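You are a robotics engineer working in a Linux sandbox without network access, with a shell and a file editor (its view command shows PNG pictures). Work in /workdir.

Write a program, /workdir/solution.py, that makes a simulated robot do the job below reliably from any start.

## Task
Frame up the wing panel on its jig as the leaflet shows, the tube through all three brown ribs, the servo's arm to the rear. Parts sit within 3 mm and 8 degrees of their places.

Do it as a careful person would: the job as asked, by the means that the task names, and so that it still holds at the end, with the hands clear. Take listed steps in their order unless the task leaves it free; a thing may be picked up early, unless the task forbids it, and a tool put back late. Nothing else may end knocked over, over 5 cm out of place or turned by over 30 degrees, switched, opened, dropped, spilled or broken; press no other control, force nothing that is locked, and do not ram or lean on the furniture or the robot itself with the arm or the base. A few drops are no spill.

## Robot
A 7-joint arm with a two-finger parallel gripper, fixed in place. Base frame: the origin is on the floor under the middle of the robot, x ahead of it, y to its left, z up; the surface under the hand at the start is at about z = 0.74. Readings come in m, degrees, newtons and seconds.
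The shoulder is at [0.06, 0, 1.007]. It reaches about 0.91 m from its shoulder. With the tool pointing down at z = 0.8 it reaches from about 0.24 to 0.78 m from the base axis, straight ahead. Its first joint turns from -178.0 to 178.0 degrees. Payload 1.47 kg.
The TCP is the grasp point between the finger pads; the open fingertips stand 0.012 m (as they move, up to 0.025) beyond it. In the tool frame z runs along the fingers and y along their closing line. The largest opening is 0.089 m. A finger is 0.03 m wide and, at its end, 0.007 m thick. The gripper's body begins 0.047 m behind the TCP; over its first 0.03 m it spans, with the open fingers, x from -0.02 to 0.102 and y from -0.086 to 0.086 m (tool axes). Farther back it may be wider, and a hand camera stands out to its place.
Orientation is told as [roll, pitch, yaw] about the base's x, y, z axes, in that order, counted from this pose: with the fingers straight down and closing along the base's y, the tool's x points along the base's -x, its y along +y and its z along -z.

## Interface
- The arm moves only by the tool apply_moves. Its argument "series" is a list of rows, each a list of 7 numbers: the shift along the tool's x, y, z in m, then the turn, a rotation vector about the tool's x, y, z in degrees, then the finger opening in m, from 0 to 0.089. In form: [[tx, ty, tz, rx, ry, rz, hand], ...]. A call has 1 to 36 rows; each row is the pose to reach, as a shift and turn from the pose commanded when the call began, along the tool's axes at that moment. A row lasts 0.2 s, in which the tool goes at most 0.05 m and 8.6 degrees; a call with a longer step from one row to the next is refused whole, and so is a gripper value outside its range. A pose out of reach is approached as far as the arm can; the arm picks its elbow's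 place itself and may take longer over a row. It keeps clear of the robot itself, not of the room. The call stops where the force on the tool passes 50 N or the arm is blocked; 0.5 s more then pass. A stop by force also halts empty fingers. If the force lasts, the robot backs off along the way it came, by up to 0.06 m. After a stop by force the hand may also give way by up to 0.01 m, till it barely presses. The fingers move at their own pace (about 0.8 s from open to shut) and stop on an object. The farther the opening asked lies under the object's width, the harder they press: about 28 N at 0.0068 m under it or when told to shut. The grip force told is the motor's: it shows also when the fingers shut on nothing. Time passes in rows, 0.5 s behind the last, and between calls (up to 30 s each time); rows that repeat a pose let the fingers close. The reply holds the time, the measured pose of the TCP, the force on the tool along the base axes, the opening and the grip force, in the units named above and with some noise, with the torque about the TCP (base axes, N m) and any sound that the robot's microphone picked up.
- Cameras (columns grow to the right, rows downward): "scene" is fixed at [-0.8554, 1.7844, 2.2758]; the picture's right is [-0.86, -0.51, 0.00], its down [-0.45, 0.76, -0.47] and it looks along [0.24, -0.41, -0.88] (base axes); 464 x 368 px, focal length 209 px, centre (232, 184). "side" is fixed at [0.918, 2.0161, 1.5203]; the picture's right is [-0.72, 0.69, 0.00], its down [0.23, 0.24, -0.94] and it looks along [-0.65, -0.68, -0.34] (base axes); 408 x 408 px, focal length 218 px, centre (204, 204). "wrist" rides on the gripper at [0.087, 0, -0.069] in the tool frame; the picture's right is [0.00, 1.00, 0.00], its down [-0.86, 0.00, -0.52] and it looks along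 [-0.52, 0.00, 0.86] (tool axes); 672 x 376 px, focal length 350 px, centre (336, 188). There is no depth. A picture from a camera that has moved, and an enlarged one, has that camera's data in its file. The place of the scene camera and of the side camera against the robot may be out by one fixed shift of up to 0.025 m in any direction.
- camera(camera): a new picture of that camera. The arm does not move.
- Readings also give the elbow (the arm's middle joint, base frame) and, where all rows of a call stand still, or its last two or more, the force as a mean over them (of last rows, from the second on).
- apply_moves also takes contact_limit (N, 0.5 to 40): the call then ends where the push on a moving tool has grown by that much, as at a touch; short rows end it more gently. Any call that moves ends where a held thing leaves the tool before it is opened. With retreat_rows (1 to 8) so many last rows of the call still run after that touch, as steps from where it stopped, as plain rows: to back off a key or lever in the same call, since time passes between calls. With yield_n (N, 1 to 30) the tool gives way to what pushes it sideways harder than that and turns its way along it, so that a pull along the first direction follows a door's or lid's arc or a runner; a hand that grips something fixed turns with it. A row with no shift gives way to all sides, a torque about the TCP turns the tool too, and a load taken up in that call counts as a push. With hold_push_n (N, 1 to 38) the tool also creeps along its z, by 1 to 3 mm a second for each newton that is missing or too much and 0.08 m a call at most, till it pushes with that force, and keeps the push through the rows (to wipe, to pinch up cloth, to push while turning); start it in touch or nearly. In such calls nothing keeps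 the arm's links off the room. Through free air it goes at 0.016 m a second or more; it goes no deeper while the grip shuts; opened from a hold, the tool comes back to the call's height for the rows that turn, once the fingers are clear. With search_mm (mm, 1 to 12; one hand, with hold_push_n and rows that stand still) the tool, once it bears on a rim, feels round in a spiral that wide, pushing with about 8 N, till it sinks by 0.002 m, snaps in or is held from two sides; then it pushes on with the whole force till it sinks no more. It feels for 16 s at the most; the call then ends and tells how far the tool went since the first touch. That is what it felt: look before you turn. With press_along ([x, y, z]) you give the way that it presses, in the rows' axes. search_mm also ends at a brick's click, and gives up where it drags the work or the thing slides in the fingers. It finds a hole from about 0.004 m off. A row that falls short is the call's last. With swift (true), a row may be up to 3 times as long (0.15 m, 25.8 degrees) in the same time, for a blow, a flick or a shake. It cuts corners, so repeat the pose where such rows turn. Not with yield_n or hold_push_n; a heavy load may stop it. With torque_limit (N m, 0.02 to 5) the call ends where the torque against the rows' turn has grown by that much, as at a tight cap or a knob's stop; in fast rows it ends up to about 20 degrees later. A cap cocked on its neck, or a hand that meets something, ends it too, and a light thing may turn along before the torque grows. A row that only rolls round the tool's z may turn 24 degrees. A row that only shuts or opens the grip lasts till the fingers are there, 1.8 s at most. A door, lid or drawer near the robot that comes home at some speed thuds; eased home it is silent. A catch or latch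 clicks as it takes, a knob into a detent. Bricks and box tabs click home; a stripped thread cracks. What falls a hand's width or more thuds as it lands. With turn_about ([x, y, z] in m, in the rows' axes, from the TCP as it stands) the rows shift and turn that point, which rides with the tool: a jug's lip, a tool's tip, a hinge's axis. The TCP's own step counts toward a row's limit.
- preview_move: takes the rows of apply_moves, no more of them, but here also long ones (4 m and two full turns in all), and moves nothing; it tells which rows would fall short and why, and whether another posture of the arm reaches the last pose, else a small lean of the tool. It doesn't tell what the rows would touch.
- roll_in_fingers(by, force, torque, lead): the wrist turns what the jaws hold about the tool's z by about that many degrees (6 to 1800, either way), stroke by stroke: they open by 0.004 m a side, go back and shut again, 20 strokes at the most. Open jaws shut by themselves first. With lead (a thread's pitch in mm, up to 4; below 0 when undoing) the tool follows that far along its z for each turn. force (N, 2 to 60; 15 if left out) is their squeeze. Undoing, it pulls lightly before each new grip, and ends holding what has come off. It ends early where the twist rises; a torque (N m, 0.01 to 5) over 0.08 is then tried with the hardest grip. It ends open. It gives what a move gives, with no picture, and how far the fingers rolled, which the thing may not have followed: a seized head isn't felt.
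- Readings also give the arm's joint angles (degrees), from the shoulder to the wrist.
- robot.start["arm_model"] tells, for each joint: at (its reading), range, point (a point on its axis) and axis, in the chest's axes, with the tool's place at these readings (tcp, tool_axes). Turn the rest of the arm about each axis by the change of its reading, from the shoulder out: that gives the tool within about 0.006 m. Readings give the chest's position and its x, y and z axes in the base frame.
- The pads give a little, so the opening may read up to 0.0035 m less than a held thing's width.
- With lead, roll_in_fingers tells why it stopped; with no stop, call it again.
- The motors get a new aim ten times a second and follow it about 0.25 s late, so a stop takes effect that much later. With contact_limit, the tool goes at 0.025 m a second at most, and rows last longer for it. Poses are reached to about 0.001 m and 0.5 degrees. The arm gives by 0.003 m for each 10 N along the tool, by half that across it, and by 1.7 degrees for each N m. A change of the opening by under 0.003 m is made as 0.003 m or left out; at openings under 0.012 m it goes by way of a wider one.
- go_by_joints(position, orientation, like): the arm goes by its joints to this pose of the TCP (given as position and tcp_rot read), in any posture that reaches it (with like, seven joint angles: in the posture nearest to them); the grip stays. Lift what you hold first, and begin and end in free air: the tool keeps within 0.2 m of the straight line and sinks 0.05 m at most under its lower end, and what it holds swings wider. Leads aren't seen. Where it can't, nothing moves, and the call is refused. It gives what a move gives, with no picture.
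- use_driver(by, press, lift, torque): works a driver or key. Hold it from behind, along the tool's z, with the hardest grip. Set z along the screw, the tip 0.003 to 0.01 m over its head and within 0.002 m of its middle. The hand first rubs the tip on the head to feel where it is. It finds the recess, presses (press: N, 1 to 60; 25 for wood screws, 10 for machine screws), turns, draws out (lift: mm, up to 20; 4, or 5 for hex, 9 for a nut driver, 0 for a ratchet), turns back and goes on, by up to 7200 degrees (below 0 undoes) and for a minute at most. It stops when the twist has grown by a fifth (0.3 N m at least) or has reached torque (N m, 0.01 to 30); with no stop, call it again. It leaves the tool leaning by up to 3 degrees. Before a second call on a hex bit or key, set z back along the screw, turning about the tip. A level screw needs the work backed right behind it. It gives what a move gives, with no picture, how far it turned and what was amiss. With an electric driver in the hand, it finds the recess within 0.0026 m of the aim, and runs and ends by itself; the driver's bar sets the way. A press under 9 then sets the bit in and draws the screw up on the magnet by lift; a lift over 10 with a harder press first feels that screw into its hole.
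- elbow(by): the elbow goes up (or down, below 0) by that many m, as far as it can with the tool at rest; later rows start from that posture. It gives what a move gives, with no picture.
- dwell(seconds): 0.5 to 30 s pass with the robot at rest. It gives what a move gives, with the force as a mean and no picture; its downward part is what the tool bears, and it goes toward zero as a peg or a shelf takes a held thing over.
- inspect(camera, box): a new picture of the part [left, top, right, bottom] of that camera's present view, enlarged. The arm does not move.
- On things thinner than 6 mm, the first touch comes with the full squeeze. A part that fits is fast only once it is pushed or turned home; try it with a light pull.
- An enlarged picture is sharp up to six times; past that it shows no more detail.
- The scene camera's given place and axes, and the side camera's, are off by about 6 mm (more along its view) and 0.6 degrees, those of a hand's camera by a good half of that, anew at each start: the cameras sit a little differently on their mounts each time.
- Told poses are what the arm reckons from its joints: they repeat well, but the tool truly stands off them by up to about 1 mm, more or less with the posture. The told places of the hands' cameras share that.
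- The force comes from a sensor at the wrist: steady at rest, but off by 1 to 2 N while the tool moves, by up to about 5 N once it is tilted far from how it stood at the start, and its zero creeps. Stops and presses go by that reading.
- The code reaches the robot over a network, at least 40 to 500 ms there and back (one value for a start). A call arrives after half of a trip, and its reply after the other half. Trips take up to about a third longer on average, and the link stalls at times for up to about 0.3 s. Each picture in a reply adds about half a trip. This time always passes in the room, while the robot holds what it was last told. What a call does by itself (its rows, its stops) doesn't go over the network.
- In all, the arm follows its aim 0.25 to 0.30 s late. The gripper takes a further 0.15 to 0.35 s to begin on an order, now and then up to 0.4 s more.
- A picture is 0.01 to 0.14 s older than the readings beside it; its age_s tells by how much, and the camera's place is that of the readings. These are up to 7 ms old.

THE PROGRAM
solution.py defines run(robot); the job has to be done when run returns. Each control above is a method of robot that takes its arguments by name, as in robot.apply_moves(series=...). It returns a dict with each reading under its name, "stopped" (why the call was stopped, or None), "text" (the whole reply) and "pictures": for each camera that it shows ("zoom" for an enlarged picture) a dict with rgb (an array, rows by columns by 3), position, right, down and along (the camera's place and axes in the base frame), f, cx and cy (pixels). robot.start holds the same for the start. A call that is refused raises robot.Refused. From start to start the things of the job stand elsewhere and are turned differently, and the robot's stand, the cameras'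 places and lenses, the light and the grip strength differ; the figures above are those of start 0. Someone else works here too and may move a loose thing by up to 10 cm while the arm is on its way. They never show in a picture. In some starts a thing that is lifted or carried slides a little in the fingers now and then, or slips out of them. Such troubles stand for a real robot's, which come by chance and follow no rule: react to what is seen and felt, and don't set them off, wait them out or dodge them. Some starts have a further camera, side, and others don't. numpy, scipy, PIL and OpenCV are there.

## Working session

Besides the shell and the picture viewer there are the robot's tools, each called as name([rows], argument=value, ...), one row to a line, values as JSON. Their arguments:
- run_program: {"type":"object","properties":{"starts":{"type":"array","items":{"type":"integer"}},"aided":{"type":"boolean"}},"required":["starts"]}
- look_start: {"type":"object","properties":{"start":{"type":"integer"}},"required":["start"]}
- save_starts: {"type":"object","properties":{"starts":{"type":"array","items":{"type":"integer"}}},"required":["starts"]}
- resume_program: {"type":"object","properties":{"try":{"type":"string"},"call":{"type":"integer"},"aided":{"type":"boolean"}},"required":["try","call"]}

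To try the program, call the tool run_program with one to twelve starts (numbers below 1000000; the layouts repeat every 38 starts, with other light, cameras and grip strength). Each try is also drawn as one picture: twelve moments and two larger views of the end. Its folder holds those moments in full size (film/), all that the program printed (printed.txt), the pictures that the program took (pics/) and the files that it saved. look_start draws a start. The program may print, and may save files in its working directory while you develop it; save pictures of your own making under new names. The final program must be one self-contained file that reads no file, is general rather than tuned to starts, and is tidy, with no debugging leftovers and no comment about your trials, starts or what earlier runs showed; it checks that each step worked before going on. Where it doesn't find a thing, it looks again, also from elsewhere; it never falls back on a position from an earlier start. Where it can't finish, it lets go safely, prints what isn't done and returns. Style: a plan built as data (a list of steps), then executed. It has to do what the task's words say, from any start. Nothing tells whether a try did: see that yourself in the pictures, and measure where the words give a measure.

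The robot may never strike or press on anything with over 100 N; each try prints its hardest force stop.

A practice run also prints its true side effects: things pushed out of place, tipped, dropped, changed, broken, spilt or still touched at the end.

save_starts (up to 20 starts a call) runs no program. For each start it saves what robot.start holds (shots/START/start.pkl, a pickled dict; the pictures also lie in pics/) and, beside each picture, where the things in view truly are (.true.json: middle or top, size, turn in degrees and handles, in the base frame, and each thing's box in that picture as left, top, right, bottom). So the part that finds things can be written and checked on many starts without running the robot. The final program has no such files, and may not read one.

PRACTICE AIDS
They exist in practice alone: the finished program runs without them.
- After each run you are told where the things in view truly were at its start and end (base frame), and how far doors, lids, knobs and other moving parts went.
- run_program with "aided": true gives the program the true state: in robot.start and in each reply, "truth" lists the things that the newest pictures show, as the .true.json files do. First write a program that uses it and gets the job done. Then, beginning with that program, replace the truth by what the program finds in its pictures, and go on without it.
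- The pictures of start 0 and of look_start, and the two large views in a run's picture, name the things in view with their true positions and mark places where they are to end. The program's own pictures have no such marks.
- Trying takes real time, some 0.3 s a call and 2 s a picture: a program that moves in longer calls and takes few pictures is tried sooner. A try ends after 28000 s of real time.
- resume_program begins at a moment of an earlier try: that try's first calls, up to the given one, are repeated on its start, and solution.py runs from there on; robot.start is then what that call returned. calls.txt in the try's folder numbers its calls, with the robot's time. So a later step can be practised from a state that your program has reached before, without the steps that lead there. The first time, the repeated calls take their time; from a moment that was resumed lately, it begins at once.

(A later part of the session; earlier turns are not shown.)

run_program(starts=[317,318,319,320,321,322,323,324,325,326,327,328])

```text
start 317: the program ran to its end; ended at 1045 s after 739 calls; force stops 0; side effects: none; picture: runs/031_start317/film.png
truly, at the start (base frame, m): tall slotted spar middle [0.6, -0.266, 0.757], turned 0.0 degrees; low slotted spar middle [0.6, -0.3, 0.755], turned 0.0 degrees; wing rib middle [0.511, 0.335, 0.761], turned -90.0 degrees; wing rib middle [0.676, 0.335, 0.761], turned -90.0 degrees; wing rib middle [0.676, 0.224, 0.761], turned -90.0 degrees; carbon joiner tube middle [0.47, 0.07, 0.761], turned -90.0 degrees; servo mount middle [0.422, 0.017, 0.759], turned -170.0 degrees; wing servo middle [0.421, -0.231, 0.764], turned 175.0 degrees; carbon top spar middle [0.6, -0.334, 0.762], turned 0.0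 degrees; leading edge strip middle [0.6, -0.368, 0.766], turned 0.0 degrees; trailing edge strip middle [0.6, -0.414, 0.763], turned 0.0 degrees
truly, at the end (base frame, m): tall slotted spar middle [0.583, -0.039, 0.769], turned -90.0 degrees; low slotted spar middle [0.653, -0.039, 0.767], turned -90.0 degrees; root rib middle [0.615, 0.121, 0.773], turned -90.0 degrees; root rib middle [0.615, 0.081, 0.773], turned -90.0 degrees; root rib middle [0.615, 0.041, 0.773], turned -90.0 degrees; wing rib middle [0.615, 0.001, 0.773], turned -90.0 degrees; wing rib middle [0.615, -0.119, 0.773], turned -90.0 degrees; wing rib middle [0.615, -0.159, 0.773], turned -90.0 degrees; wing rib middle [0.615, -0.039, 0.773], turned -90.0 degrees; wing rib middle [0.615, -0.079, 0.773], turned -90.0 degrees; wing rib middle [0.615, -0.199, 0.773], turned -90.0 degrees; carbon joiner tube middle [0.604, 0.101, 0.772], turned -90.0 degrees; servo mount middle [0.619, -0.1, 0.771], turned -90.0 degrees; wing servo middle [0.621, -0.099, 0.779], turned -90.0 degrees; carbon top spar middle [0.583, -0.04, 0.783], turned -90.0 degrees; leading edge strip middle [0.548, -0.04, 0.768], turned -90.0 degrees
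The wing panel is framed up.

start 318: the program ran to its end; ended at 334 s after 266 calls; force stops 0; side effects: none; picture: runs/031_start318/film.png
truly, at the start (base frame, m): tall slotted spar middle [0.65, -0.266, 0.757], turned 0.0 degrees; low slotted spar middle [0.65, -0.3, 0.755], turned 0.0 degrees; root rib middle [0.561, 0.298, 0.761], turned -90.0 degrees; root rib middle [0.726, 0.261, 0.761], turned -90.0 degrees; root rib middle [0.561, 0.187, 0.761], turned -90.0 degrees; wing rib middle [0.561, 0.335, 0.761], turned -90.0 degrees; wing rib middle [0.561, 0.261, 0.761], turned -90.0 degrees; wing rib middle [0.561, 0.224, 0.761], turned -90.0 degrees; wing rib middle [0.726, 0.335, 0.761], turned -90.0 degrees; wing rib middle [0.726, 0.298, 0.761], turned -90.0 degrees; wing rib middle [0.726, 0.224, 0.761], turned -90.0 degrees; carbon joiner tube middle [0.52, 0.07, 0.761], turned -90.0 degrees; servo mount middle [0.472, 0.048, 0.759], turned -156.0 degrees; wing servo middle [0.544, -0.141, 0.764], turned 10.0 degrees; carbon top spar middle [0.65, -0.334, 0.762], turned 0.0 degrees; leading edge strip middle [0.65, -0.368, 0.766], turned 0.0 degrees
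truly, at the end (base frame, m): tall slotted spar middle [0.634, -0.04, 0.769], turned -90.0 degrees; low slotted spar middle [0.704, -0.04, 0.767], turned -90.0 degrees; root rib middle [0.561, 0.298, 0.761], turned -90.0 degrees; root rib middle [0.726, 0.261, 0.761], turned -90.0 degrees; root rib middle [0.561, 0.187, 0.761], turned -90.0 degrees; wing rib middle [0.561, 0.335, 0.761], turned -90.0 degrees; wing rib middle [0.56, 0.261, 0.761], turned -90.0 degrees; wing rib middle [0.558, 0.244, 0.755], turned -90.0 degrees; wing rib middle [0.726, 0.335, 0.761], turned -90.0 degrees; wing rib middle [0.726, 0.298, 0.761], turned -90.0 degrees; wing rib middle [0.666, -0.2, 0.773], turned -90.0 degrees; carbon joiner tube middle [0.52, 0.07, 0.761], turned -90.0 degrees; servo mount middle [0.472, 0.047, 0.759], turned -156.0 degrees; wing servo middle [0.544, -0.141, 0.764], turned 10.0 degrees; carbon top spar middle [0.65, -0.334, 0.762], turned 0.0 degrees; leading edge strip middle [0.65, -0.368, 0.766], turned 0.0 degrees
pale rib at -120 mm: it is not between the fingers
pale rib at -120 mm: the fingers met something on the way down
pale rib at -120 mm: the fingers did not get hold of it
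pale rib at -120 mm: the fingers did not get hold of it
Could not put in the pale rib at -120 mm: the arm did not get through (out of reach).
Not done: put in the pale rib at -120 mm; put in the pale rib at -80 mm; put in the pale rib at -40 mm; put in the pale rib at 0 mm; put in the pale rib at 40 mm; put in the brown rib at 80 mm; put in the brown rib at 120 mm; put in the brown rib at 160 mm; put in the tube; put in the servo mount; put in the servo; put in the trailing edge; put in the leading edge; put in the top spar; clear the hand

start 319: the program ran to its end; ended at 1252 s after 969 calls; force stops 0; side effects: none; picture: runs/031_start319/film.png
truly, at the start (base frame, m): tall slotted spar middle [0.6, -0.266, 0.757], turned 0.0 degrees; root rib middle [0.511, 0.298, 0.761], turned -90.0 degrees; root rib middle [0.676, 0.261, 0.761], turned -90.0 degrees; root rib middle [0.511, 0.187, 0.761], turned -90.0 degrees; wing rib middle [0.511, 0.335, 0.761], turned -90.0 degrees; wing rib middle [0.511, 0.261, 0.761], turned -90.0 degrees; wing rib middle [0.511, 0.224, 0.761], turned -90.0 degrees; wing rib middle [0.676, 0.335, 0.761], turned -90.0 degrees; wing rib middle [0.676, 0.298, 0.761], turned -90.0 degrees; wing rib middle [0.676, 0.224, 0.761], turned -90.0 degrees; carbon joiner tube middle [0.47, 0.07, 0.761], turned -90.0 degrees; servo mount middle [0.428, -0.06, 0.759], turned -175.0 degrees; carbon top spar middle [0.6, -0.334, 0.762], turned 0.0 degrees; leading edge strip middle [0.6, -0.368, 0.766], turned 0.0 degrees; trailing edge strip middle [0.6, -0.414, 0.763], turned 0.0 degrees; sunscreen middle [0.465, 0.585, 0.781], turned -100.0 degrees
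truly, at the end (base frame, m): tall slotted spar middle [0.585, -0.04, 0.769], turned -90.0 degrees; low slotted spar middle [0.654, -0.04, 0.767], turned -90.0 degrees; root rib middle [0.616, 0.12, 0.773], turned -90.0 degrees; root rib middle [0.616, 0.08, 0.773], turned -90.0 degrees; root rib middle [0.616, 0.04, 0.773], turned -90.0 degrees; wing rib middle [0.616, 0.0, 0.773], turned -90.0 degrees; wing rib middle [0.616, -0.12, 0.773], turned -90.0 degrees; wing rib middle [0.616, -0.16, 0.773], turned -90.0 degrees; wing rib middle [0.616, -0.04, 0.773], turned -90.0 degrees; wing rib middle [0.616, -0.08, 0.773], turned -90.0 degrees; wing rib middle [0.616, -0.2, 0.773], turned -90.0 degrees; carbon joiner tube middle [0.606, 0.1, 0.772], turned -90.0 degrees; servo mount middle [0.619, -0.1, 0.771], turned -90.0 degrees; wing servo middle [0.621, -0.1, 0.779], turned -90.0 degrees; carbon top spar middle [0.584, -0.039, 0.783], turned -90.0 degrees; leading edge strip middle [0.549, -0.04, 0.768], turned -90.0 degrees
tall spar: it is not between the fingers
low spar: it is not between the fingers
servo: it is not between the fingers
The wing panel is framed up.

start 320: the program ran to its end; ended at 1130 s after 743 calls; force stops 0; side effects: none; picture: runs/031_start320/film.png
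truly, at the start (base frame, m): tall slotted spar middle [0.307, -0.542, 0.757], turned -45.0 degrees; low slotted spar middle [0.283, -0.566, 0.755], turned -45.0 degrees; root rib middle [0.643, -0.08, 0.761], turned -135.0 degrees; root rib middle [0.733, -0.222, 0.761], turned -135.0 degrees; root rib middle [0.564, -0.158, 0.761], turned -135.0 degrees; wing rib middle [0.669, -0.053, 0.761], turned -135.0 degrees; wing rib middle [0.617, -0.106, 0.761], turned -135.0 degrees; wing rib middle [0.59, -0.132, 0.761], turned -135.0 degrees; wing rib middle [0.786, -0.17, 0.761], turned -135.0 degrees; wing rib middle [0.707, -0.249, 0.761], turned -135.0 degrees; carbon joiner tube middle [0.453, -0.212, 0.761], turned -135.0 degrees; servo mount middle [0.298, -0.291, 0.758], turned -69.0 degrees; wing servo middle [0.283, -0.397, 0.764], turned 140.0 degrees; carbon top spar middle [0.259, -0.59, 0.762], turned -45.0 degrees; leading edge strip middle [0.235, -0.614, 0.766], turned -45.0 degrees; trailing edge strip middle [0.202, -0.646, 0.763], turned -45.0 degrees
truly, at the end (base frame, m): tall slotted spar middle [0.456, -0.371, 0.769], turned -135.0 degrees; low slotted spar middle [0.505, -0.42, 0.767], turned -135.0 degrees; root rib middle [0.591, -0.28, 0.773], turned -135.0 degrees; root rib middle [0.563, -0.308, 0.773], turned -135.0 degrees; root rib middle [0.535, -0.337, 0.773], turned -135.0 degrees; wing rib middle [0.506, -0.365, 0.773], turned -135.0 degrees; wing rib middle [0.421, -0.45, 0.773], turned -135.0 degrees; wing rib middle [0.393, -0.478, 0.773], turned -135.0 degrees; wing rib middle [0.478, -0.393, 0.773], turned -135.0 degrees; wing rib middle [0.45, -0.421, 0.773], turned -135.0 degrees; wing rib middle [0.365, -0.506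, 0.773], turned -135.0 degrees; carbon joiner tube middle [0.57, -0.288, 0.772], turned -135.0 degrees; servo mount middle [0.438, -0.439, 0.771], turned -135.0 degrees; wing servo middle [0.44, -0.441, 0.779], turned -135.0 degrees; carbon top spar middle [0.456, -0.369, 0.783], turned -135.0 degrees; leading edge strip middle [0.431, -0.345, 0.768], turned -135.0 degrees
The wing panel is framed up.

start 321: the program ran to its end; ended at 1209 s after 738 calls; force stops 0; side effects: none; picture: runs/031_start321/film.png
truly, at the start (base frame, m): tall slotted spar middle [0.65, -0.316, 0.757], turned 0.0 degrees; low slotted spar middle [0.65, -0.35, 0.755], turned 0.0 degrees; root rib middle [0.561, 0.248, 0.761], turned -90.0 degrees; root rib middle [0.726, 0.211, 0.761], turned -90.0 degrees; root rib middle [0.561, 0.137, 0.761], turned -90.0 degrees; wing rib middle [0.561, 0.285, 0.761], turned -90.0 degrees; wing rib middle [0.561, 0.211, 0.761], turned -90.0 degrees; wing rib middle [0.561, 0.174, 0.761], turned -90.0 degrees; wing rib middle [0.726, 0.285, 0.761], turned -90.0 degrees; wing rib middle [0.726, 0.248, 0.761], turned -90.0 degrees; wing rib middle [0.726, 0.174, 0.761], turned -90.0 degrees; carbon joiner tube middle [0.52, 0.02, 0.761], turned -90.0 degrees; servo mount middle [0.512, -0.186, 0.759], turned 37.0 degrees; wing servo middle [0.537, -0.257, 0.764], turned 74.0 degrees; carbon top spar middle [0.65, -0.384, 0.762], turned 0.0 degrees; leading edge strip middle [0.65, -0.418, 0.766], turned 0.0 degrees
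truly, at the end (base frame, m): tall slotted spar middle [0.634, -0.091, 0.769], turned -90.0 degrees; low slotted spar middle [0.704, -0.091, 0.767], turned -90.0 degrees; root rib middle [0.666, 0.069, 0.773], turned -90.0 degrees; root rib middle [0.666, 0.029, 0.773], turned -90.0 degrees; root rib middle [0.666, -0.011, 0.773], turned -90.0 degrees; wing rib middle [0.666, -0.05, 0.773], turned -90.0 degrees; wing rib middle [0.667, -0.171, 0.773], turned -90.0 degrees; wing rib middle [0.667, -0.21, 0.773], turned -90.0 degrees; wing rib middle [0.667, -0.091, 0.773], turned -90.0 degrees; wing rib middle [0.667, -0.13, 0.773], turned -90.0 degrees; wing rib middle [0.666, -0.251, 0.773], turned -90.0 degrees; carbon joiner tube middle [0.657, 0.05, 0.772], turned -90.0 degrees; servo mount middle [0.671, -0.151, 0.771], turned -90.0 degrees; wing servo middle [0.673, -0.151, 0.779], turned -90.0 degrees; carbon top spar middle [0.634, -0.089, 0.783], turned -90.0 degrees; leading edge strip middle [0.599, -0.09, 0.768], turned -90.0 degrees
The wing panel is framed up.

start 322: the program ran to its end; ended at 1218 s after 728 calls; force stops 0; side effects: none; picture: runs/031_start322/film.png
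truly, at the start (base frame, m): tall slotted spar middle [0.65, -0.316, 0.757], turned 0.0 degrees; low slotted spar middle [0.65, -0.35, 0.755], turned 0.0 degrees; root rib middle [0.561, 0.248, 0.761], turned -90.0 degrees; root rib middle [0.726, 0.211, 0.761], turned -90.0 degrees; root rib middle [0.561, 0.137, 0.761], turned -90.0 degrees; wing rib middle [0.561, 0.285, 0.761], turned -90.0 degrees; wing rib middle [0.561, 0.211, 0.761], turned -90.0 degrees; wing rib middle [0.561, 0.174, 0.761], turned -90.0 degrees; wing rib middle [0.726, 0.285, 0.761], turned -90.0 degrees; wing rib middle [0.726, 0.248, 0.761], turned -90.0 degrees; wing rib middle [0.726, 0.174, 0.761], turned -90.0 degrees; carbon joiner tube middle [0.52, 0.02, 0.761], turned -90.0 degrees; servo mount middle [0.467, -0.142, 0.759], turned 155.0 degrees; carbon top spar middle [0.65, -0.384, 0.762], turned 0.0 degrees; leading edge strip middle [0.65, -0.418, 0.766], turned 0.0 degrees; trailing edge strip middle [0.65, -0.464, 0.763], turned 0.0 degrees
truly, at the end (base frame, m): tall slotted spar middle [0.633, -0.089, 0.769], turned -90.0 degrees; low slotted spar middle [0.703, -0.09, 0.767], turned -90.0 degrees; root rib middle [0.665, 0.071, 0.773], turned -90.0 degrees; root rib middle [0.665, 0.031, 0.773], turned -90.0 degrees; root rib middle [0.665, -0.009, 0.773], turned -90.0 degrees; wing rib middle [0.665, -0.049, 0.773], turned -90.0 degrees; wing rib middle [0.665, -0.17, 0.773], turned -90.0 degrees; wing rib middle [0.665, -0.209, 0.773], turned -90.0 degrees; wing rib middle [0.665, -0.089, 0.773], turned -90.0 degrees; wing rib middle [0.665, -0.129, 0.773], turned -90.0 degrees; wing rib middle [0.665, -0.249, 0.773], turned -90.0 degrees; carbon joiner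 tube middle [0.655, 0.05, 0.772], turned -90.0 degrees; servo mount middle [0.668, -0.15, 0.771], turned -90.0 degrees; wing servo middle [0.67, -0.15, 0.779], turned -90.0 degrees; carbon top spar middle [0.633, -0.089, 0.783], turned -90.0 degrees; leading edge strip middle [0.597, -0.089, 0.768], turned -90.0 degrees
The wing panel is framed up.

start 323: the program ran to its end; ended at 1020 s after 793 calls; force stops 0; side effects: none; picture: runs/031_start323/film.png
truly, at the start (base frame, m): tall slotted spar middle [0.65, -0.266, 0.757], turned 0.0 degrees; low slotted spar middle [0.65, -0.3, 0.755], turned 0.0 degrees; root rib middle [0.561, 0.298, 0.761], turned -90.0 degrees; root rib middle [0.726, 0.261, 0.761], turned -90.0 degrees; root rib middle [0.561, 0.187, 0.761], turned -90.0 degrees; wing rib middle [0.561, 0.335, 0.761], turned -90.0 degrees; wing rib middle [0.561, 0.261, 0.761], turned -90.0 degrees; wing rib middle [0.561, 0.224, 0.761], turned -90.0 degrees; wing rib middle [0.726, 0.335, 0.761], turned -90.0 degrees; wing rib middle [0.726, 0.298, 0.761], turned -90.0 degrees; wing rib middle [0.726, 0.224, 0.761], turned -90.0 degrees; carbon joiner tube middle [0.52, 0.07, 0.761], turned -90.0 degrees; servo mount middle [0.479, -0.022, 0.759], turned 8.0 degrees; wing servo middle [0.518, -0.223, 0.764], turned -46.0 degrees; carbon top spar middle [0.65, -0.334, 0.762], turned 0.0 degrees; leading edge strip middle [0.65, -0.368, 0.766], turned 0.0 degrees
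truly, at the end (base frame, m): tall slotted spar middle [0.634, -0.04, 0.769], turned -90.0 degrees; low slotted spar middle [0.704, -0.04, 0.767], turned -90.0 degrees; root rib middle [0.666, 0.12, 0.773], turned -90.0 degrees; root rib middle [0.666, 0.08, 0.773], turned -90.0 degrees; root rib middle [0.666, 0.04, 0.773], turned -90.0 degrees; wing rib middle [0.666, 0.0, 0.773], turned -90.0 degrees; wing rib middle [0.666, -0.12, 0.773], turned -90.0 degrees; wing rib middle [0.666, -0.16, 0.773], turned -90.0 degrees; wing rib middle [0.666, -0.04, 0.773], turned -90.0 degrees; wing rib middle [0.666, -0.08, 0.773], turned -90.0 degrees; wing rib middle [0.666, -0.2, 0.773], turned -90.0 degrees; carbon joiner tube middle [0.655, 0.099, 0.772], turned -90.0 degrees; servo mount middle [0.669, -0.1, 0.771], turned -90.0 degrees; wing servo middle [0.671, -0.099, 0.779], turned -91.0 degrees; carbon top spar middle [0.634, -0.04, 0.783], turned -90.0 degrees; leading edge strip middle [0.598, -0.04, 0.768], turned -90.0 degrees
The wing panel is framed up.

start 324: the program ran to its end; ended at 1187 s after 874 calls; force stops 0; side effects: none; picture: runs/031_start324/film.png
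truly, at the start (base frame, m): tall slotted spar middle [0.6, -0.266, 0.757], turned 0.0 degrees; low slotted spar middle [0.6, -0.3, 0.755], turned 0.0 degrees; wing rib middle [0.676, 0.224, 0.761], turned -90.0 degrees; carbon joiner tube middle [0.47, 0.07, 0.761], turned -90.0 degrees; servo mount middle [0.413, -0.018, 0.757], turned -176.0 degrees; wing servo middle [0.476, -0.203, 0.764], turned -136.0 degrees; carbon top spar middle [0.6, -0.334, 0.762], turned 0.0 degrees; leading edge strip middle [0.6, -0.368, 0.766], turned 0.0 degrees; trailing edge strip middle [0.6, -0.414, 0.763], turned 0.0 degrees; green kit board middle [0.6, -0.04, 0.751], turned -90.0 degrees; wing jig middle [0.62, -0.04, 0.759], turned -90.0 degrees
truly, at the end (base frame, m): tall slotted spar middle [0.583, -0.04, 0.769], turned -90.0 degrees; low slotted spar middle [0.653, -0.04, 0.767], turned -90.0 degrees; root rib middle [0.615, 0.12, 0.773], turned -90.0 degrees; root rib middle [0.615, 0.08, 0.773], turned -90.0 degrees; root rib middle [0.615, 0.04, 0.773], turned -90.0 degrees; wing rib middle [0.615, 0.0, 0.773], turned -90.0 degrees; wing rib middle [0.615, -0.12, 0.773], turned -90.0 degrees; wing rib middle [0.615, -0.16, 0.773], turned -90.0 degrees; wing rib middle [0.615, -0.04, 0.773], turned -90.0 degrees; wing rib middle [0.615, -0.08, 0.773], turned -90.0 degrees; wing rib middle [0.615, -0.2, 0.773], turned -90.0 degrees; carbon joiner tube middle [0.604, 0.1, 0.772], turned -90.0 degrees; servo mount middle [0.618, -0.099, 0.771], turned -91.0 degrees; wing servo middle [0.62, -0.1, 0.779], turned -91.0 degrees; carbon top spar middle [0.6, -0.309, 0.76], turned -9.0 degrees; leading edge strip middle [0.547, -0.04, 0.768], turned -90.0 degrees
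top spar: it is not between the fingers
top spar: it has fallen over
top spar: it has fallen over
top spar: it has fallen over
top spar: it has fallen over
top spar: it has fallen over
Could not put in the top spar: it does not sit in its place.
Not done: put in the top spar; clear the hand

start 325: the program ran to its end; ended at 383 s after 293 calls; force stops 0; side effects: none; picture: runs/031_start325/film.png
truly, at the start (base frame, m): tall slotted spar middle [0.55, -0.266, 0.757], turned 0.0 degrees; low slotted spar middle [0.55, -0.3, 0.755], turned 0.0 degrees; root rib middle [0.626, 0.261, 0.761], turned -90.0 degrees; root rib middle [0.461, 0.187, 0.761], turned -90.0 degrees; wing rib middle [0.461, 0.335, 0.761], turned -90.0 degrees; wing rib middle [0.626, 0.224, 0.761], turned -90.0 degrees; carbon joiner tube middle [0.42, 0.07, 0.761], turned -90.0 degrees; servo mount middle [0.407, -0.109, 0.759], turned 149.0 degrees; wing servo middle [0.421, -0.197, 0.764], turned 107.0 degrees; carbon top spar middle [0.55, -0.334, 0.762], turned 0.0 degrees; leading edge strip middle [0.55, -0.368, 0.766], turned 0.0 degrees; trailing edge strip middle [0.55, -0.414, 0.763], turned 0.0 degrees; green kit board middle [0.55, -0.04, 0.751], turned -90.0 degrees; wing jig middle [0.57, -0.04, 0.759], turned -90.0 degrees
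truly, at the end (base frame, m): tall slotted spar middle [0.533, -0.04, 0.769], turned -90.0 degrees; root rib middle [0.461, 0.298, 0.761], turned -90.0 degrees; root rib middle [0.626, 0.261, 0.761], turned -90.0 degrees; root rib middle [0.461, 0.187, 0.761], turned -90.0 degrees; wing rib middle [0.461, 0.335, 0.761], turned -90.0 degrees; wing rib middle [0.626, 0.335, 0.761], turned -90.0 degrees; carbon joiner tube middle [0.42, 0.07, 0.761], turned -90.0 degrees; leading edge strip middle [0.55, -0.368, 0.766], turned 0.0 degrees; trailing edge strip middle [0.55, -0.414, 0.763], turned 0.0 degrees; field tray middle [0.545, 0.63, 0.755], turned 0.0 degrees; sunscreen middle [0.415, 0.585, 0.781], turned -100.0 degrees; stopwatch middle [0.414, 0.666, 0.748], turned -75.0 degrees; wing jig middle [0.57, -0.04, 0.759], turned -90.0 degrees; green kit board middle [0.55, -0.04, 0.751], turned -90.0 degrees
pale rib at 0 mm: the arm did not get through (out of reach)
Could not put in the pale rib at 0 mm: the arm did not get through (out of reach).
Not done: put in the pale rib at 0 mm; put in the pale rib at 40 mm; put in the brown rib at 80 mm; put in the brown rib at 120 mm; put in the brown rib at 160 mm; put in the tube; put in the servo mount; put in the servo; put in the trailing edge; put in the leading edge; put in the top spar; clear the hand

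start 326: the program ran to its end; ended at 1261 s after 886 calls; force stops 0; side effects: none; picture: runs/031_start326/film.png
truly, at the start (base frame, m): tall slotted spar middle [0.55, -0.316, 0.757], turned 0.0 degrees; low slotted spar middle [0.55, -0.35, 0.755], turned 0.0 degrees; root rib middle [0.461, 0.248, 0.761], turned -90.0 degrees; root rib middle [0.626, 0.211, 0.761], turned -90.0 degrees; root rib middle [0.461, 0.137, 0.761], turned -90.0 degrees; wing rib middle [0.461, 0.285, 0.761], turned -90.0 degrees; wing rib middle [0.461, 0.211, 0.761], turned -90.0 degrees; wing rib middle [0.461, 0.174, 0.761], turned -90.0 degrees; wing rib middle [0.626, 0.285, 0.761], turned -90.0 degrees; wing rib middle [0.626, 0.248, 0.761], turned -90.0 degrees; wing rib middle [0.626, 0.174, 0.761], turned -90.0 degrees; carbon joiner tube middle [0.42, 0.02, 0.761], turned -90.0 degrees; servo mount middle [0.393, -0.141, 0.759], turned 121.0 degrees; wing servo middle [0.376, -0.212, 0.764], turned 92.0 degrees; carbon top spar middle [0.55, -0.384, 0.762], turned 0.0 degrees; leading edge strip middle [0.55, -0.418, 0.766], turned 0.0 degrees
truly, at the end (base frame, m): tall slotted spar middle [0.533, -0.09, 0.769], turned -90.0 degrees; low slotted spar middle [0.603, -0.09, 0.767], turned -90.0 degrees; root rib middle [0.565, 0.07, 0.773], turned -90.0 degrees; root rib middle [0.565, 0.03, 0.773], turned -90.0 degrees; root rib middle [0.565, -0.01, 0.773], turned -90.0 degrees; wing rib middle [0.565, -0.05, 0.773], turned -90.0 degrees; wing rib middle [0.565, -0.17, 0.773], turned -90.0 degrees; wing rib middle [0.565, -0.21, 0.773], turned -90.0 degrees; wing rib middle [0.565, -0.09, 0.773], turned -90.0 degrees; wing rib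 middle [0.565, -0.13, 0.773], turned -90.0 degrees; wing rib middle [0.565, -0.25, 0.773], turned -90.0 degrees; carbon joiner tube middle [0.554, 0.051, 0.772], turned -90.0 degrees; servo mount middle [0.568, -0.151, 0.771], turned -90.0 degrees; wing servo middle [0.57, -0.15, 0.779], turned -90.0 degrees; carbon top spar middle [0.532, -0.089, 0.783], turned -90.0 degrees; leading edge strip middle [0.497, -0.09, 0.768], turned -90.0 degrees
The wing panel is framed up.

start 327: the program ran to its end; ended at 1180 s after 767 calls; force stops 0; side effects: none; picture: runs/031_start327/film.png
truly, at the start (base frame, m): tall slotted spar middle [0.65, -0.316, 0.757], turned 0.0 degrees; low slotted spar middle [0.65, -0.35, 0.755], turned 0.0 degrees; root rib middle [0.561, 0.248, 0.761], turned -90.0 degrees; root rib middle [0.726, 0.211, 0.761], turned -90.0 degrees; root rib middle [0.561, 0.137, 0.761], turned -90.0 degrees; wing rib middle [0.561, 0.285, 0.761], turned -90.0 degrees; wing rib middle [0.561, 0.211, 0.761], turned -90.0 degrees; wing rib middle [0.561, 0.174, 0.761], turned -90.0 degrees; wing rib middle [0.726, 0.285, 0.761], turned -90.0 degrees; wing rib middle [0.726, 0.248, 0.761], turned -90.0 degrees; wing rib middle [0.726, 0.174, 0.761], turned -90.0 degrees; carbon joiner tube middle [0.52, 0.02, 0.761], turned -90.0 degrees; servo mount middle [0.478, -0.127, 0.759], turned -80.0 degrees; wing servo middle [0.534, -0.228, 0.764], turned 135.0 degrees; carbon top spar middle [0.65, -0.384, 0.762], turned 0.0 degrees; leading edge strip middle [0.65, -0.418, 0.766], turned 0.0 degrees
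truly, at the end (base frame, m): tall slotted spar middle [0.635, -0.091, 0.769], turned -90.0 degrees; low slotted spar middle [0.705, -0.09, 0.767], turned -90.0 degrees; root rib middle [0.666, 0.07, 0.773], turned -89.0 degrees; root rib middle [0.666, 0.029, 0.773], turned -89.0 degrees; root rib middle [0.667, -0.011, 0.773], turned -89.0 degrees; wing rib middle [0.667, -0.051, 0.773], turned -89.0 degrees; wing rib middle [0.667, -0.171, 0.773], turned -89.0 degrees; wing rib middle [0.667, -0.211, 0.773], turned -89.0 degrees; wing rib middle [0.667, -0.09, 0.773], turned -90.0 degrees; wing rib middle [0.667, -0.131, 0.773], turned -89.0 degrees; wing rib middle [0.667, -0.25, 0.773], turned -89.0 degrees; carbon joiner tube middle [0.657, 0.049, 0.772], turned -90.0 degrees; servo mount middle [0.668, -0.151, 0.771], turned -90.0 degrees; wing servo middle [0.671, -0.151, 0.779], turned -88.0 degrees; carbon top spar middle [0.635, -0.09, 0.783], turned -90.0 degrees; leading edge strip middle [0.598, -0.09, 0.768], turned -90.0 degrees
The wing panel is framed up.

start 328: the program ran to its end; ended at 1220 s after 908 calls; force stops 0; side effects: none; picture: runs/031_start328/film.png
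truly, at the start (base frame, m): tall slotted spar middle [0.65, -0.266, 0.757], turned 0.0 degrees; low slotted spar middle [0.65, -0.3, 0.755], turned 0.0 degrees; root rib middle [0.561, 0.298, 0.761], turned -90.0 degrees; root rib middle [0.726, 0.261, 0.761], turned -90.0 degrees; root rib middle [0.561, 0.187, 0.761], turned -90.0 degrees; wing rib middle [0.561, 0.335, 0.761], turned -90.0 degrees; wing rib middle [0.561, 0.261, 0.761], turned -90.0 degrees; wing rib middle [0.561, 0.224, 0.761], turned -90.0 degrees; wing rib middle [0.726, 0.335, 0.761], turned -90.0 degrees; wing rib middle [0.726, 0.298, 0.761], turned -90.0 degrees; wing rib middle [0.726, 0.224, 0.761], turned -90.0 degrees; carbon joiner tube middle [0.52, 0.07, 0.761], turned -90.0 degrees; servo mount middle [0.48, -0.052, 0.759], turned -121.0 degrees; wing servo middle [0.479, -0.177, 0.764], turned -141.0 degrees; carbon top spar middle [0.65, -0.334, 0.762], turned 0.0 degrees; leading edge strip middle [0.65, -0.368, 0.766], turned 0.0 degrees
truly, at the end (base frame, m): tall slotted spar middle [0.634, -0.04, 0.769], turned -90.0 degrees; low slotted spar middle [0.704, -0.04, 0.767], turned -90.0 degrees; root rib middle [0.667, 0.12, 0.773], turned -90.0 degrees; root rib middle [0.667, 0.08, 0.773], turned -90.0 degrees; root rib middle [0.666, 0.04, 0.773], turned -90.0 degrees; wing rib middle [0.666, -0.001, 0.773], turned -90.0 degrees; wing rib middle [0.666, -0.12, 0.773], turned -90.0 degrees; wing rib middle [0.666, -0.16, 0.773], turned -90.0 degrees; wing rib middle [0.666, -0.04, 0.773], turned -90.0 degrees; wing rib middle [0.666, -0.08, 0.773], turned -90.0 degrees; wing rib middle [0.666, -0.2, 0.773], turned -90.0 degrees; carbon joiner tube middle [0.657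, 0.099, 0.772], turned -90.0 degrees; servo mount middle [0.667, -0.099, 0.771], turned -90.0 degrees; wing servo middle [0.67, -0.099, 0.779], turned -90.0 degrees; carbon top spar middle [0.634, -0.039, 0.783], turned -90.0 degrees; leading edge strip middle [0.598, -0.04, 0.768], turned -90.0 degrees
truly, parts that move: teal mailer front wall turns from 90 (shut) to 0 (open) degrees: 0 at the start, 0 to 0 on the way, 0 at the end
servo: it is not between the fingers
leading edge: it is not between the fingers
The wing panel is framed up.
```

```bash
cd /workdir/runs; tail -30 031_start325/log.txt | cut -c1-220; tail -25 031_start325/calls.txt | cut -c1-260
```

```text
DONE pale rib at -80 mm t 325 real 568
   fit[measure] n52 0.96 153 [-0.1   0.15  0.41  0.07 -0.26  0.02] 
   AT pale rib at -40 mm t 330 err 382.6 [ 56.96 337.56 -11.41   0.02  -0.21  -0.12] 
   GRASP [-8.  0.  8.] yaw 0 (0, 14)
   fit[take] n53 0.99 114 [ 0.33  0.05 -0.01  0.01 -0.01 -0.05] 
    tips c [ 48.29 338.12   1.7 ] F [ 0.   0.  -0.1] w 14.7 
    tips c [ 48.59 337.92  -4.6 ] F [ 0.   0.5 -0.3] w 14.7 
   fit[sight] n54 1.00 58 [-0.    0.69  0.    0.   -0.    0.26] 
   jig[sight] 0.97 358 [-0.54  0.17 -0.26  0.02 -0.05 -0.01]
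    part c [ -4.61 -40.04  18.61] F [-0.05 -0.34 -0.07] w 3.2 
    part c [ -4.31 -40.27  17.01] F [-0.33  0.09 -0.2 ] w 3.2 
    part   [ -4.91 -39.47  14.91] F [-0.26 -0.04  0.03] w 3.2 
    part   [ -4.8  -39.27  13.01] F [-0.34 -0.1   0.  ] w 3.2 
    part   [ -4.6  -40.27  10.81] F [-0.31 -0.08 -0.04] w 3.2 
    part   [ -4.7  -39.27   8.91] F [-0.19 -0.29  0.17] w 3.2 
    part   [ -4.39 -40.47   6.81] F [-0.65 -0.22  0.13] w 3.2 
    part   [ -3.89 -39.82   4.91] F [-0.45 -1.5   0.29] w 3.2 
    part   [ -4.09 -39.88   2.61] F [-0.72 -1.39  0.93] w 3.2 
    part   [ -3.88 -39.98   0.51] F [-0.3  -0.79  0.13] w 3.2 
    part   [ -4.73 -40.24   0.12] F [-0.1  -1.29  3.05] w 3.2 
    part   [ -4.63 -40.18   0.13] F [-1.84 -0.94  4.74] w 3.2 
    part   [ -5.23 -40.37   0.12] F [0.44 0.08 2.86] w 3.2 
    part   [ -5.29 -39.78   1.01] F [ 0.64 -0.03  0.03] w 3.2 
   SINK 0.4
   fit[measure] n56 0.92 123 [-0.56  0.32 -0.62 -1.82 -0.5   0.02] 
   AT pale rib at -40 mm t 376 err 1.0 [ -4.46 -39.67  -0.28  -1.98  -0.49   0.04] [-0.46  0.33 -0.28 -1.98 -0.49  0.03]
DONE pale rib at -40 mm t 376 real 665
pale rib at 0 mm: the arm did not get through (out of reach)
Could not put in the pale rib at 0 mm: the arm did not get through (out of reach).
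Not done: put in the pale rib at 0 mm; put in the pale rib at 40 mm; put in the brown rib at 80 mm; put in the brown rib at 120 mm; put in the brown rib at 160 mm; put in the tube; put in the servo mount; put in the serv
269 354.6 s apply_moves
270 355.8 s apply_moves
271 357.1 s apply_moves
272 358.2 s apply_moves
273 359.5 s apply_moves
274 360.7 s apply_moves
275 361.9 s apply_moves
276 363.1 s apply_moves
277 364.3 s apply_moves
278 365.5 s apply_moves
279 366.7 s apply_moves
280 367.9 s apply_moves
281 369.1 s apply_moves
282 370.3 s apply_moves
283 371.9 s apply_moves
284 373.0 s apply_moves
285 374.2 s apply_moves
286 374.2 s camera
287 375.7 s apply_moves
288 375.8 s camera
289 378.9 s apply_moves
290 379.0 s camera
291 380.5 s apply_moves
292 381.9 s apply_moves
293 382.9 s apply_moves
```

```bash
cd /workdir/runs; awk '/DONE pale rib at -160/{f=1} f' 031_start318/log.txt | cut -c1-200 | head -150
```

```text
DONE pale rib at -160 mm t 242 real 445
   fit[measure] n40 0.93 157 [ 0.54  0.1  -0.74 -0.07 -0.12  0.02] 
   AT pale rib at -120 mm t 246 err 398.1 [-108.34  264.02  -11.28   -0.06   -0.1    -0.09] 
   GRASP [-8.  0.  8.] yaw 0 (0, 14)
   fit[take] n41 0.96 100 [-0.21 -0.19 -0.    0.   -0.01 -0.  ] 
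    tips c [-116.54  264.13    0.32] F [0.7 0.4 0. ] w 14.7 
    tips c [-116.53  263.83   -5.98] F [ 0.4  0.6 -0.5] w 14.7 
    part   [-109.12  263.78   40.66] F [ 0.4 -0.1 -0.1] w 0.0 
pale rib at -120 mm: it is not between the fingers
   fit[measure] n43 0.25 36 [ 5.56 -4.11  7.21 -7.98 -5.31 -1.93] 
   fit[search] 0.77 285 [-109.86  272.38   -5.22  -95.89    3.68    0.64]
   fit[search] 0.59 230 [-110.07  272.08   -7.05  -87.29    3.48    0.69]
   fit[search] 0.76 283 [-109.87  272.38   -5.21  -95.92    3.7     0.64]
   fit[measure] n49 0.75 146 [ 0.24  0.82 -0.18  4.51 -0.01 -0.3 ] 
   AT pale rib at -120 mm t 276 err 418.2 [-109.5   271.77   -5.1   -91.37    3.4     0.64] 
   GRASP [-14.    4.5  12.5] yaw 0 (0, np.float64(36.0))
   fit[take] n50 0.76 94 [ 0.31  0.01 -0.15 -0.   -0.07 -0.01] 
    tips c [-122.7  284.5   11.6] F [-0.2 -0.1  1.1] w 36.1 stopped in row 3: the force on the tool changed by as much a
pale rib at -120 mm: the fingers met something on the way down
   fit[measure] n52 0.75 131 [-0.19  1.04  0.48  0.38  0.02 -0.01] 
   AT pale rib at -120 mm t 285 err 418.3 [-109.66  271.79   -5.33  -90.97    3.4     0.6 ] 
   GRASP [-14.    4.5  12.5] yaw 180 (0, np.float64(36.0))
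   fit[take] n53 0.76 94 [-0.29  0.01 -0.1  -0.   -0.04  0.02] 
    tips c [-124.53  283.91   -2.79] F [0.  0.4 0.4] w 36.1 
    tips c [-124.19  284.64   -9.3 ] F [-0.4  0.  -0.1] w 36.1 
pale rib at -120 mm: the fingers did not get hold of it
   fit[measure] n55 0.74 134 [-1.87  5.95  1.83 21.3   1.94 -3.58] 
   AT pale rib at -120 mm t 316 err 419.5 [-111.8   273.38  -10.15  -69.73    0.23   -1.97] 
   GRASP [-14.    4.5  12.5] yaw 0 (0, np.float64(36.0))
   fit[take] n56 0.61 77 [ 0.42  0.    0.72 -0.    0.04  0.  ] 
    tips c [-124.97  286.95   -4.52] F [-0.1  0.   0.4] w 35.2 
    tips c [-124.84  286.13  -10.62] F [-0.1 -0.1 -0.1] w 35.2 
pale rib at -120 mm: the fingers did not get hold of it
Could not put in the pale rib at -120 mm: the arm did not get through (out of reach).
Not done: put in the pale rib at -120 mm; put in the pale rib at -80 mm; put in the pale rib at -40 mm; put in the pale rib at 0 mm; put in the pale rib at 40 mm; put in the brown rib at 80 mm; put in
```

```bash
cd /workdir/runs; awk '/DONE leading/{f=1} f' 031_start324/log.txt | cut -c1-200 | head -120
```

```text
DONE leading edge t 973 real 1777
   fit[measure] n138 0.95 233 [ 0.07  0.26 -1.04  0.    0.09  0.04] 
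   AT top spar t 983 err 295.3 [ -19.74 -294.1    -1.79   -0.05    0.12   -0.01] 
   GRASP [-20.   0.  -1.] yaw 0 (0, 19)
   fit[take] n139 0.94 145 [ 0.   -0.33  0.    0.   -0.   -0.16] 
    tips c [ -40.09 -293.88    1.03] F [-0.3 -0.2  0.1] w 17.5 
    tips c [ -39.54 -294.01   -4.27] F [-0.3  0.   0. ] w 17.5 
    part   [ -18.39 -248.39   48.82] F [-0.2 -0.2  0.1] w 0.0 stopped in row 5: the held thing left the tool; the commande
top spar: it is not between the fingers
   fit[measure] n143 0.19 46 [ 0.23 -5.75 -1.54 -0.    1.6   5.26] 
   fit[search] 0.76 401 [  -7.42 -270.39   -3.09    7.58   -1.05   -9.03]
   fit[search] 0.75 398 [  -6.83 -270.49   -3.09    7.54   -1.03   -9.03]
   fit[search] 0.77 404 [ -53.91 -262.54   -3.99   18.03   -1.01   -9.04]
   fit[search] 0.77 404 [  -9.73 -269.57   -3.19   18.05   -1.     -9.04]
   fit[search] 0.77 408 [ -73.17 -263.13   -2.52  -66.44   -1.05   -9.04]
   fit[search] 0.90 470 [  13.22 -270.98   -0.38   92.41   -1.03   -9.05]
   fit[search] 0.77 409 [   9.53 -270.71    1.38  113.56   -1.04   -9.03]
   fit[search] 0.88 466 [ -66.63 -264.33   -2.07  -87.68   -1.04   -9.05]
   fit[search] 0.90 472 [   7.69 -270.09   -0.49   92.35   -1.01   -9.05]
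   fit[measure] n151 0.76 199 [-3.4   0.14 -0.22  0.    0.14 -0.36] 
   AT top spar t 1026 err 276.7 [   4.88 -269.97    1.33   92.22   -0.69   -8.94] 
   fit[measure] n159 0.86 219 [ 0.12 -0.14 -0.08  0.    0.04 -0.02] 
   fit[measure] n159 0.84 215 [-5.83 -0.12 -0.07  0.    0.02  0.03] 
   fit[measure] n159 0.76 202 [-0.   -0.3  -0.1   0.    0.    0.11] 
   fit[measure] n159 0.84 205 [-4.54 -0.14 -0.08  0.    0.05 -0.04] 
   fit[measure] n159 0.74 205 [-0.   -0.1  -0.06  0.    0.03  0.01] 
   fit[measure] n159 0.81 189 [-2.61 -0.11 -0.07  0.    0.04  0.01] 
   fit[measure] n159 0.73 208 [-0.   -0.19 -0.06  0.    0.04 -0.01] 
top spar: it has fallen over
   fit[measure] n163 0.85 219 [-0.23 -1.17 -0.1   0.    0.03  0.04] 
   AT top spar t 1056 err 270.7 [ -17.75 -266.35    0.7    92.21   -0.7    -8.93] 
   fit[measure] n171 0.87 224 [-0.47  0.23 -0.14  0.   -0.06  0.52] 
   fit[measure] n171 0.83 209 [-4.13  0.43 -0.11  0.    0.01  0.16] 
   fit[measure] n171 0.88 227 [ 5.67  0.3  -0.13  0.   -0.04  0.4 ] 
   fit[measure] n171 0.81 198 [-4.13  0.44 -0.1   0.    0.03  0.1 ] 
   fit[measure] n171 0.76 208 [-0.    0.31 -0.12  0.   -0.01  0.25] 
   fit[measure] n171 0.84 196 [-3.43  0.5  -0.1   0.    0.02  0.13] 
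   fit[measure] n171 0.74 211 [-0.    0.4  -0.1   0.    0.01  0.17] 
top spar: it has fallen over
   fit[measure] n175 0.86 221 [-0.24 -0.23  0.18  0.   -0.02  0.01] 
   AT top spar t 1086 err 270.0 [ -18.26 -265.63    0.36   92.33   -1.01   -8.91] 
   fit[measure] n183 0.84 214 [-0.16 -0.21 -0.2   0.    0.04 -0.18] 
   fit[measure] n183 0.80 201 [-3.37 -0.18 -0.2   0.    0.06 -0.29] 
   fit[measure] n183 0.78 207 [-0.   -0.17 -0.2   0.    0.03 -0.22] 
   fit[measure] n183 0.82 201 [-4.09 -0.22 -0.21  0.    0.05 -0.26] 
   fit[measure] n183 0.74 204 [-0.01 -0.14 -0.19  0.    0.05 -0.26] 
   fit[measure] n183 0.81 190 [-4.12 -0.23 -0.2   0.    0.05 -0.27] 
   fit[measure] n183 0.73 208 [-0.   -0.14 -0.19  0.    0.04 -0.21] 
top spar: it has fallen over
   fit[measure] n187 0.85 216 [ 0.44 -1.33 -0.15  0.    0.14 -0.12] 
   AT top spar t 1117 err 270.2 [ -18.55 -265.88    0.44   92.13   -0.88   -8.97] 
   fit[measure] n195 0.83 213 [ 0.07 -0.09  0.08  0.   -0.02 -0.17] 
   fit[measure] n195 0.86 219 [-5.8  -0.    0.09  0.   -0.02 -0.2 ] 
   fit[measure] n195 0.78 207 [ 0.   -0.02  0.08  0.   -0.03 -0.18] 
   fit[measure] n195 0.79 194 [-4.5  -0.09  0.09  0.   -0.02 -0.17] 
   fit[measure] n195 0.77 209 [-0.   -0.01  0.07  0.   -0.03 -0.19] 
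   fit[measure] n195 0.81 186 [-2.11 -0.08  0.09  0.   -0.02 -0.16] 
   fit[measure] n195 0.73 206 [ 0.   -0.01  0.08  0.   -0.02 -0.19] 
top spar: it has fallen over
   fit[measure] n199 0.85 217 [-0.32 -0.74 -0.12  0.   -0.06  0.52] 
   AT top spar t 1148 err 269.9 [ -18.51 -265.49   -0.12   92.24   -1.14   -8.98] 
   fit[measure] n207 0.86 222 [ 0.03  0.02 -0.11  0.    0.13 -0.31] 
   fit[measure] n207 0.87 224 [-5.96  0.03 -0.11  0.    0.14 -0.33] 
   fit[measure] n207 0.87 224 [ 6.    0.03 -0.11  0.    0.14 -0.32] 
   fit[measure] n207 0.83 201 [-3.64 -0.08 -0.14  0.    0.14 -0.36] 
   fit[measure] n207 0.81 219 [ 3.11  0.03 -0.1   0.    0.14 -0.35] 
   fit[measure] n207 0.82 191 [-3.14 -0.06 -0.15  0.    0.14 -0.35] 
   fit[measure] n207 0.73 210 [-0.    0.12 -0.08  0.    0.12 -0.29] 
top spar: it has fallen over
   fit[measure] n211 0.86 221 [ 0.19 -0.82 -0.1   0.   -0.05  0.06] 
   AT top spar t 1180 err 270.2 [ -18.34 -265.77    0.49   92.1    -0.89   -8.97] 
Could not put in the top spar: it does not sit in its place.
Not done: put in the top spar; clear the hand
```

```bash
cd /workdir; ls runs/031_start325 | head -20; head -3 runs/031_start325/calls.txt; tail -8 runs/031_start318/calls.txt; head -2 runs/031_start325/log.txt; head -2 runs/031_start318/log.txt; cp solution.py dev/sol_031.py
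cat > solution.py <<'E'
def run(robot):
    print(robot.start["text"])
    import pickle
    r=robot.dwell(seconds=0.5); print(r["text"])
    r=robot.preview_move(series=[[0,0,-0.025,0,0,0,0.01]]); print(r["text"])
    r=robot.apply_moves(series=[[0,0,-0.005*k,0,0,0,0.01] for k in range(1,6)]); print(r["text"])
E
```

```text
calls.txt
film
film.png
log.txt
pics
printed.txt
solution.py
1 3.7 s go_by_joints
2 4.8 s dwell
3 4.8 s camera
259 322.1 s apply_moves
260 323.5 s apply_moves
261 324.5 s dwell
262 326.2 s apply_moves
263 327.9 s apply_moves
264 329.9 s apply_moves
265 332.5 s apply_moves
266 334.3 s apply_moves
JIG [570.65 -39.   761.54  -0.01   0.08  -0.02] [-0.98 -3.79 -6.43  0.05 -0.3   0.09] [0.94 0.99 1.09]
BROWN [array([-109.,  227.]), array([ 56., 301.]), array([-109.,  338.])]
JIG [668.58 -40.39 761.69   0.06   0.16   0.12] [-0.94 -1.81 -1.75  0.24 -0.14 -0.25] [0.94 1.01 1.06]
BROWN [array([-109.,  227.]), array([ 56., 301.]), array([-109.,  338.])]
```

resume_program(try="031_start325", call=291)

```text
start 325: the program ran to its end; ended at 384 s after 3 calls; force stops 0; side effects: none; picture: runs/032_start325/film.png
truly, at the start (base frame, m): tall slotted spar middle [0.55, -0.266, 0.757], turned 0.0 degrees; low slotted spar middle [0.55, -0.3, 0.755], turned 0.0 degrees; root rib middle [0.626, 0.261, 0.761], turned -90.0 degrees; root rib middle [0.461, 0.187, 0.761], turned -90.0 degrees; wing rib middle [0.461, 0.335, 0.761], turned -90.0 degrees; wing rib middle [0.626, 0.224, 0.761], turned -90.0 degrees; carbon joiner tube middle [0.42, 0.07, 0.761], turned -90.0 degrees; servo mount middle [0.407, -0.109, 0.759], turned 149.0 degrees; wing servo middle [0.421, -0.197, 0.764], turned 107.0 degrees; carbon top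 spar middle [0.55, -0.334, 0.762], turned 0.0 degrees; leading edge strip middle [0.55, -0.368, 0.766], turned 0.0 degrees; trailing edge strip middle [0.55, -0.414, 0.763], turned 0.0 degrees; green kit board middle [0.55, -0.04, 0.751], turned -90.0 degrees; wing jig middle [0.57, -0.04, 0.759], turned -90.0 degrees
truly, at the end (base frame, m): tall slotted spar middle [0.533, -0.04, 0.769], turned -90.0 degrees; root rib middle [0.461, 0.298, 0.761], turned -90.0 degrees; root rib middle [0.626, 0.261, 0.761], turned -90.0 degrees; root rib middle [0.461, 0.187, 0.761], turned -90.0 degrees; wing rib middle [0.461, 0.335, 0.761], turned -90.0 degrees; wing rib middle [0.626, 0.335, 0.761], turned -90.0 degrees; leading edge strip middle [0.55, -0.368, 0.766], turned 0.0 degrees; trailing edge strip middle [0.55, -0.414, 0.763], turned 0.0 degrees; field tray middle [0.545, 0.63, 0.755], turned 0.0 degrees; sunscreen middle [0.415, 0.585, 0.781], turned -100.0 degrees; stopwatch middle [0.414, 0.666, 0.748], turned -75.0 degrees; wing jig middle [0.57, -0.04, 0.759], turned -90.0 degrees; green kit board middle [0.55, -0.04, 0.751], turned -90.0 degrees
time: 380.5
position: [0.6169, 0.3623, 0.8341]
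tcp_rot: [-0.4, 0.0, 179.9]
contact_force: [0.7, -0.3, 0.0]
moment: [0.04, 0.1, 0.0]
grip_width: 0.012
gripper_force: 0.1
joint angles: [175.3, -82.6, -88.5, 66.4, -83.6, 94.0, 62.1]
elbow: [0.3537, 0.0291, 1.0462]
out of reach, approached as far as the arm can: row 3 (row 3: joint 1 at its end (1 is at the shoulder); short by 0.015 m and 0.0 degrees)
joints allow a turn about the tool's z of: [110.0, -230.0]
chest position: [0.0, 0.0, 1.0072]
chest axes: [[1.0, -0.0001, 0.0], [0.0001, 1.0, 0.0], [0.0, 0.0, 1.0]]
time: 381.6
position: [0.6173, 0.3611, 0.8343]
tcp_rot: [-0.4, 0.1, 180.0]
contact_force: [0.3, 0.0, 0.2]
mean force: [0.34, 0.03, 0.25]
moment: [0.0, 0.04, 0.0]
grip_width: 0.012
gripper_force: 0.0
joint angles: [175.1, -82.5, -88.5, 66.7, -83.6, 93.9, 62.1]
elbow: [0.354, 0.0271, 1.0469]
chest position: [0.0, 0.0, 1.0072]
chest axes: [[1.0, 0.0, 0.0], [0.0, 1.0, 0.0], [0.0, 0.0, 1.0]]
would fall short: row 1 (row 1: joint 1 at its end (1 is at the shoulder); short by 0.013 m and 0.0 degrees; another posture of the arm reaches the last pose)
time: 383.6
position: [0.6185, 0.3592, 0.8495]
tcp_rot: [-0.3, 0.1, 179.5]
contact_force: [0.4, 0.0, -0.1]
moment: [0.0, 0.06, 0.0]
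grip_width: 0.0099
gripper_force: 0.0
joint angles: [175.3, -81.2, -88.0, 65.8, -82.7, 95.1, 62.2]
elbow: [0.3531, 0.028, 1.054]
out of reach, approached as far as the arm can: row 4 (row 4: joint 1 at its end (1 is at the shoulder); short by 0.005 m and 0.0 degrees)
joints allow a turn about the tool's z of: [110.0, -230.0]
chest position: [0.0, 0.0, 1.0072]
chest axes: [[1.0, 0.0, 0.0], [0.0, 1.0, 0.0], [0.0, 0.0, 1.0]]
```

```bash
cd /workdir/runs/031_start318; ls . pics | tr '\n' ' '; sed -n 228,266p calls.txt | tr '\n' ';'
```

```text
.: calls.txt film film.png log.txt pics printed.txt solution.py v043_measure_0.jpg v043_measure_1.jpg v056_take_0.jpg  pics: 000_scene.json 000_scene.png 000_side.json 000_side.png 000_wrist.json 000_wrist.png 003_wrist.json 003_wrist.png 007_wrist.json 007_wrist.png 010_wrist.json 010_wrist.png 014_wrist.json 014_wrist.png 017_wrist.json 017_wrist.png 021_wrist.json 021_wrist.png 025_wrist.json 025_wrist.png 028_wrist.json 028_wrist.png 032_wrist.json 032_wrist.png 035_wrist.json 035_wrist.png 038_wrist.json 038_wrist.png 040_wrist.json 040_wrist.png 043_wrist.json 043_wrist.png 045_wrist.json 045_wrist.png 047_wrist.json 047_wrist.png 050_wrist.json 050_wrist.png 054_wrist.json 054_wrist.png 066_wrist.json 066_wrist.png 104_wrist.json 104_wrist.png 107_wrist.json 107_wrist.png 109_wrist.json 109_wrist.png 111_wrist.json 111_wrist.png 114_wrist.json 114_wrist.png 116_wrist.json 116_wrist.png 118_wrist.json 118_wrist.png 120_wrist.json 120_wrist.png 124_wrist.json 124_wrist.png 135_wrist.json 135_wrist.png 176_wrist.json 176_wrist.png 178_wrist.json 178_wrist.png 180_wrist.json 180_wrist.png 182_wrist.json 182_wrist.png 184_wrist.json 184_wrist.png 187_wrist.json 187_wrist.png 190_wrist.json 190_wrist.png 201_wrist.json 201_wrist.png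 224_wrist.json 224_wrist.png 226_wrist.json 226_wrist.png 229_wrist.json 229_wrist.png 231_wrist.json 231_wrist.png 234_wrist.json 234_wrist.png 246_wrist.json 246_wrist.png 248_wrist.json 248_wrist.png 251_wrist.json 251_wrist.png 253_wrist.json 253_wrist.png 255_wrist.json 255_wrist.png 257_wrist.json 257_wrist.png 260_wrist.json 260_wrist.png 262_wrist.json 262_wrist.png 265_wrist.json 265_wrist.png 270_wrist.json 270_wrist.png 272_wrist.json 272_wrist.png 277_wrist.json 277_wrist.png 288_wrist.json 288_wrist.png 290_wrist.json 290_wrist.png 293_wrist.json 293_wrist.png 228 276.0 s camera;229 277.4 s apply_moves;230 278.8 s apply_moves;231 278.8 s camera;232 280.1 s apply_moves;233 281.7 s apply_moves;234 282.5 s apply_moves;235 283.7 s apply_moves;236 283.7 s camera;237 285.2 s apply_moves;238 285.3 s camera;239 288.8 s apply_moves;240 292.2 s apply_moves;241 293.6 s apply_moves;242 293.6 s camera;243 295.3 s apply_moves;244 296.9 s apply_moves;245 302.5 s apply_moves;246 303.5 s dwell;247 305.1 s apply_moves;248 306.7 s apply_moves;249 307.9 s apply_moves;250 310.9 s apply_moves;251 314.5 s apply_moves;252 314.6 s camera;253 316.0 s apply_moves;254 316.1 s camera;255 317.4 s apply_moves;256 318.8 s apply_moves;257 318.9 s camera;258 320.5 s apply_moves;259 322.1 s apply_moves;260 323.5 s apply_moves;261 324.5 s dwell;262 326.2 s apply_moves;263 327.9 s apply_moves;264 329.9 s apply_moves;265 332.5 s apply_moves;266 334.3 s apply_moves;
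```

```bash
cd /workdir/runs/031_start318; python3 - <<'E'
import cv2,numpy as np
ims=[cv2.imread(f'pics/{n}_wrist.png') for n in (260,265,277,288,290,293)]
cv2.imwrite('/tmp/m.jpg',np.vstack([np.hstack(ims[i:i+2]) for i in (0,2,4)]),[1,90])
E
```

```text
(no output)
```

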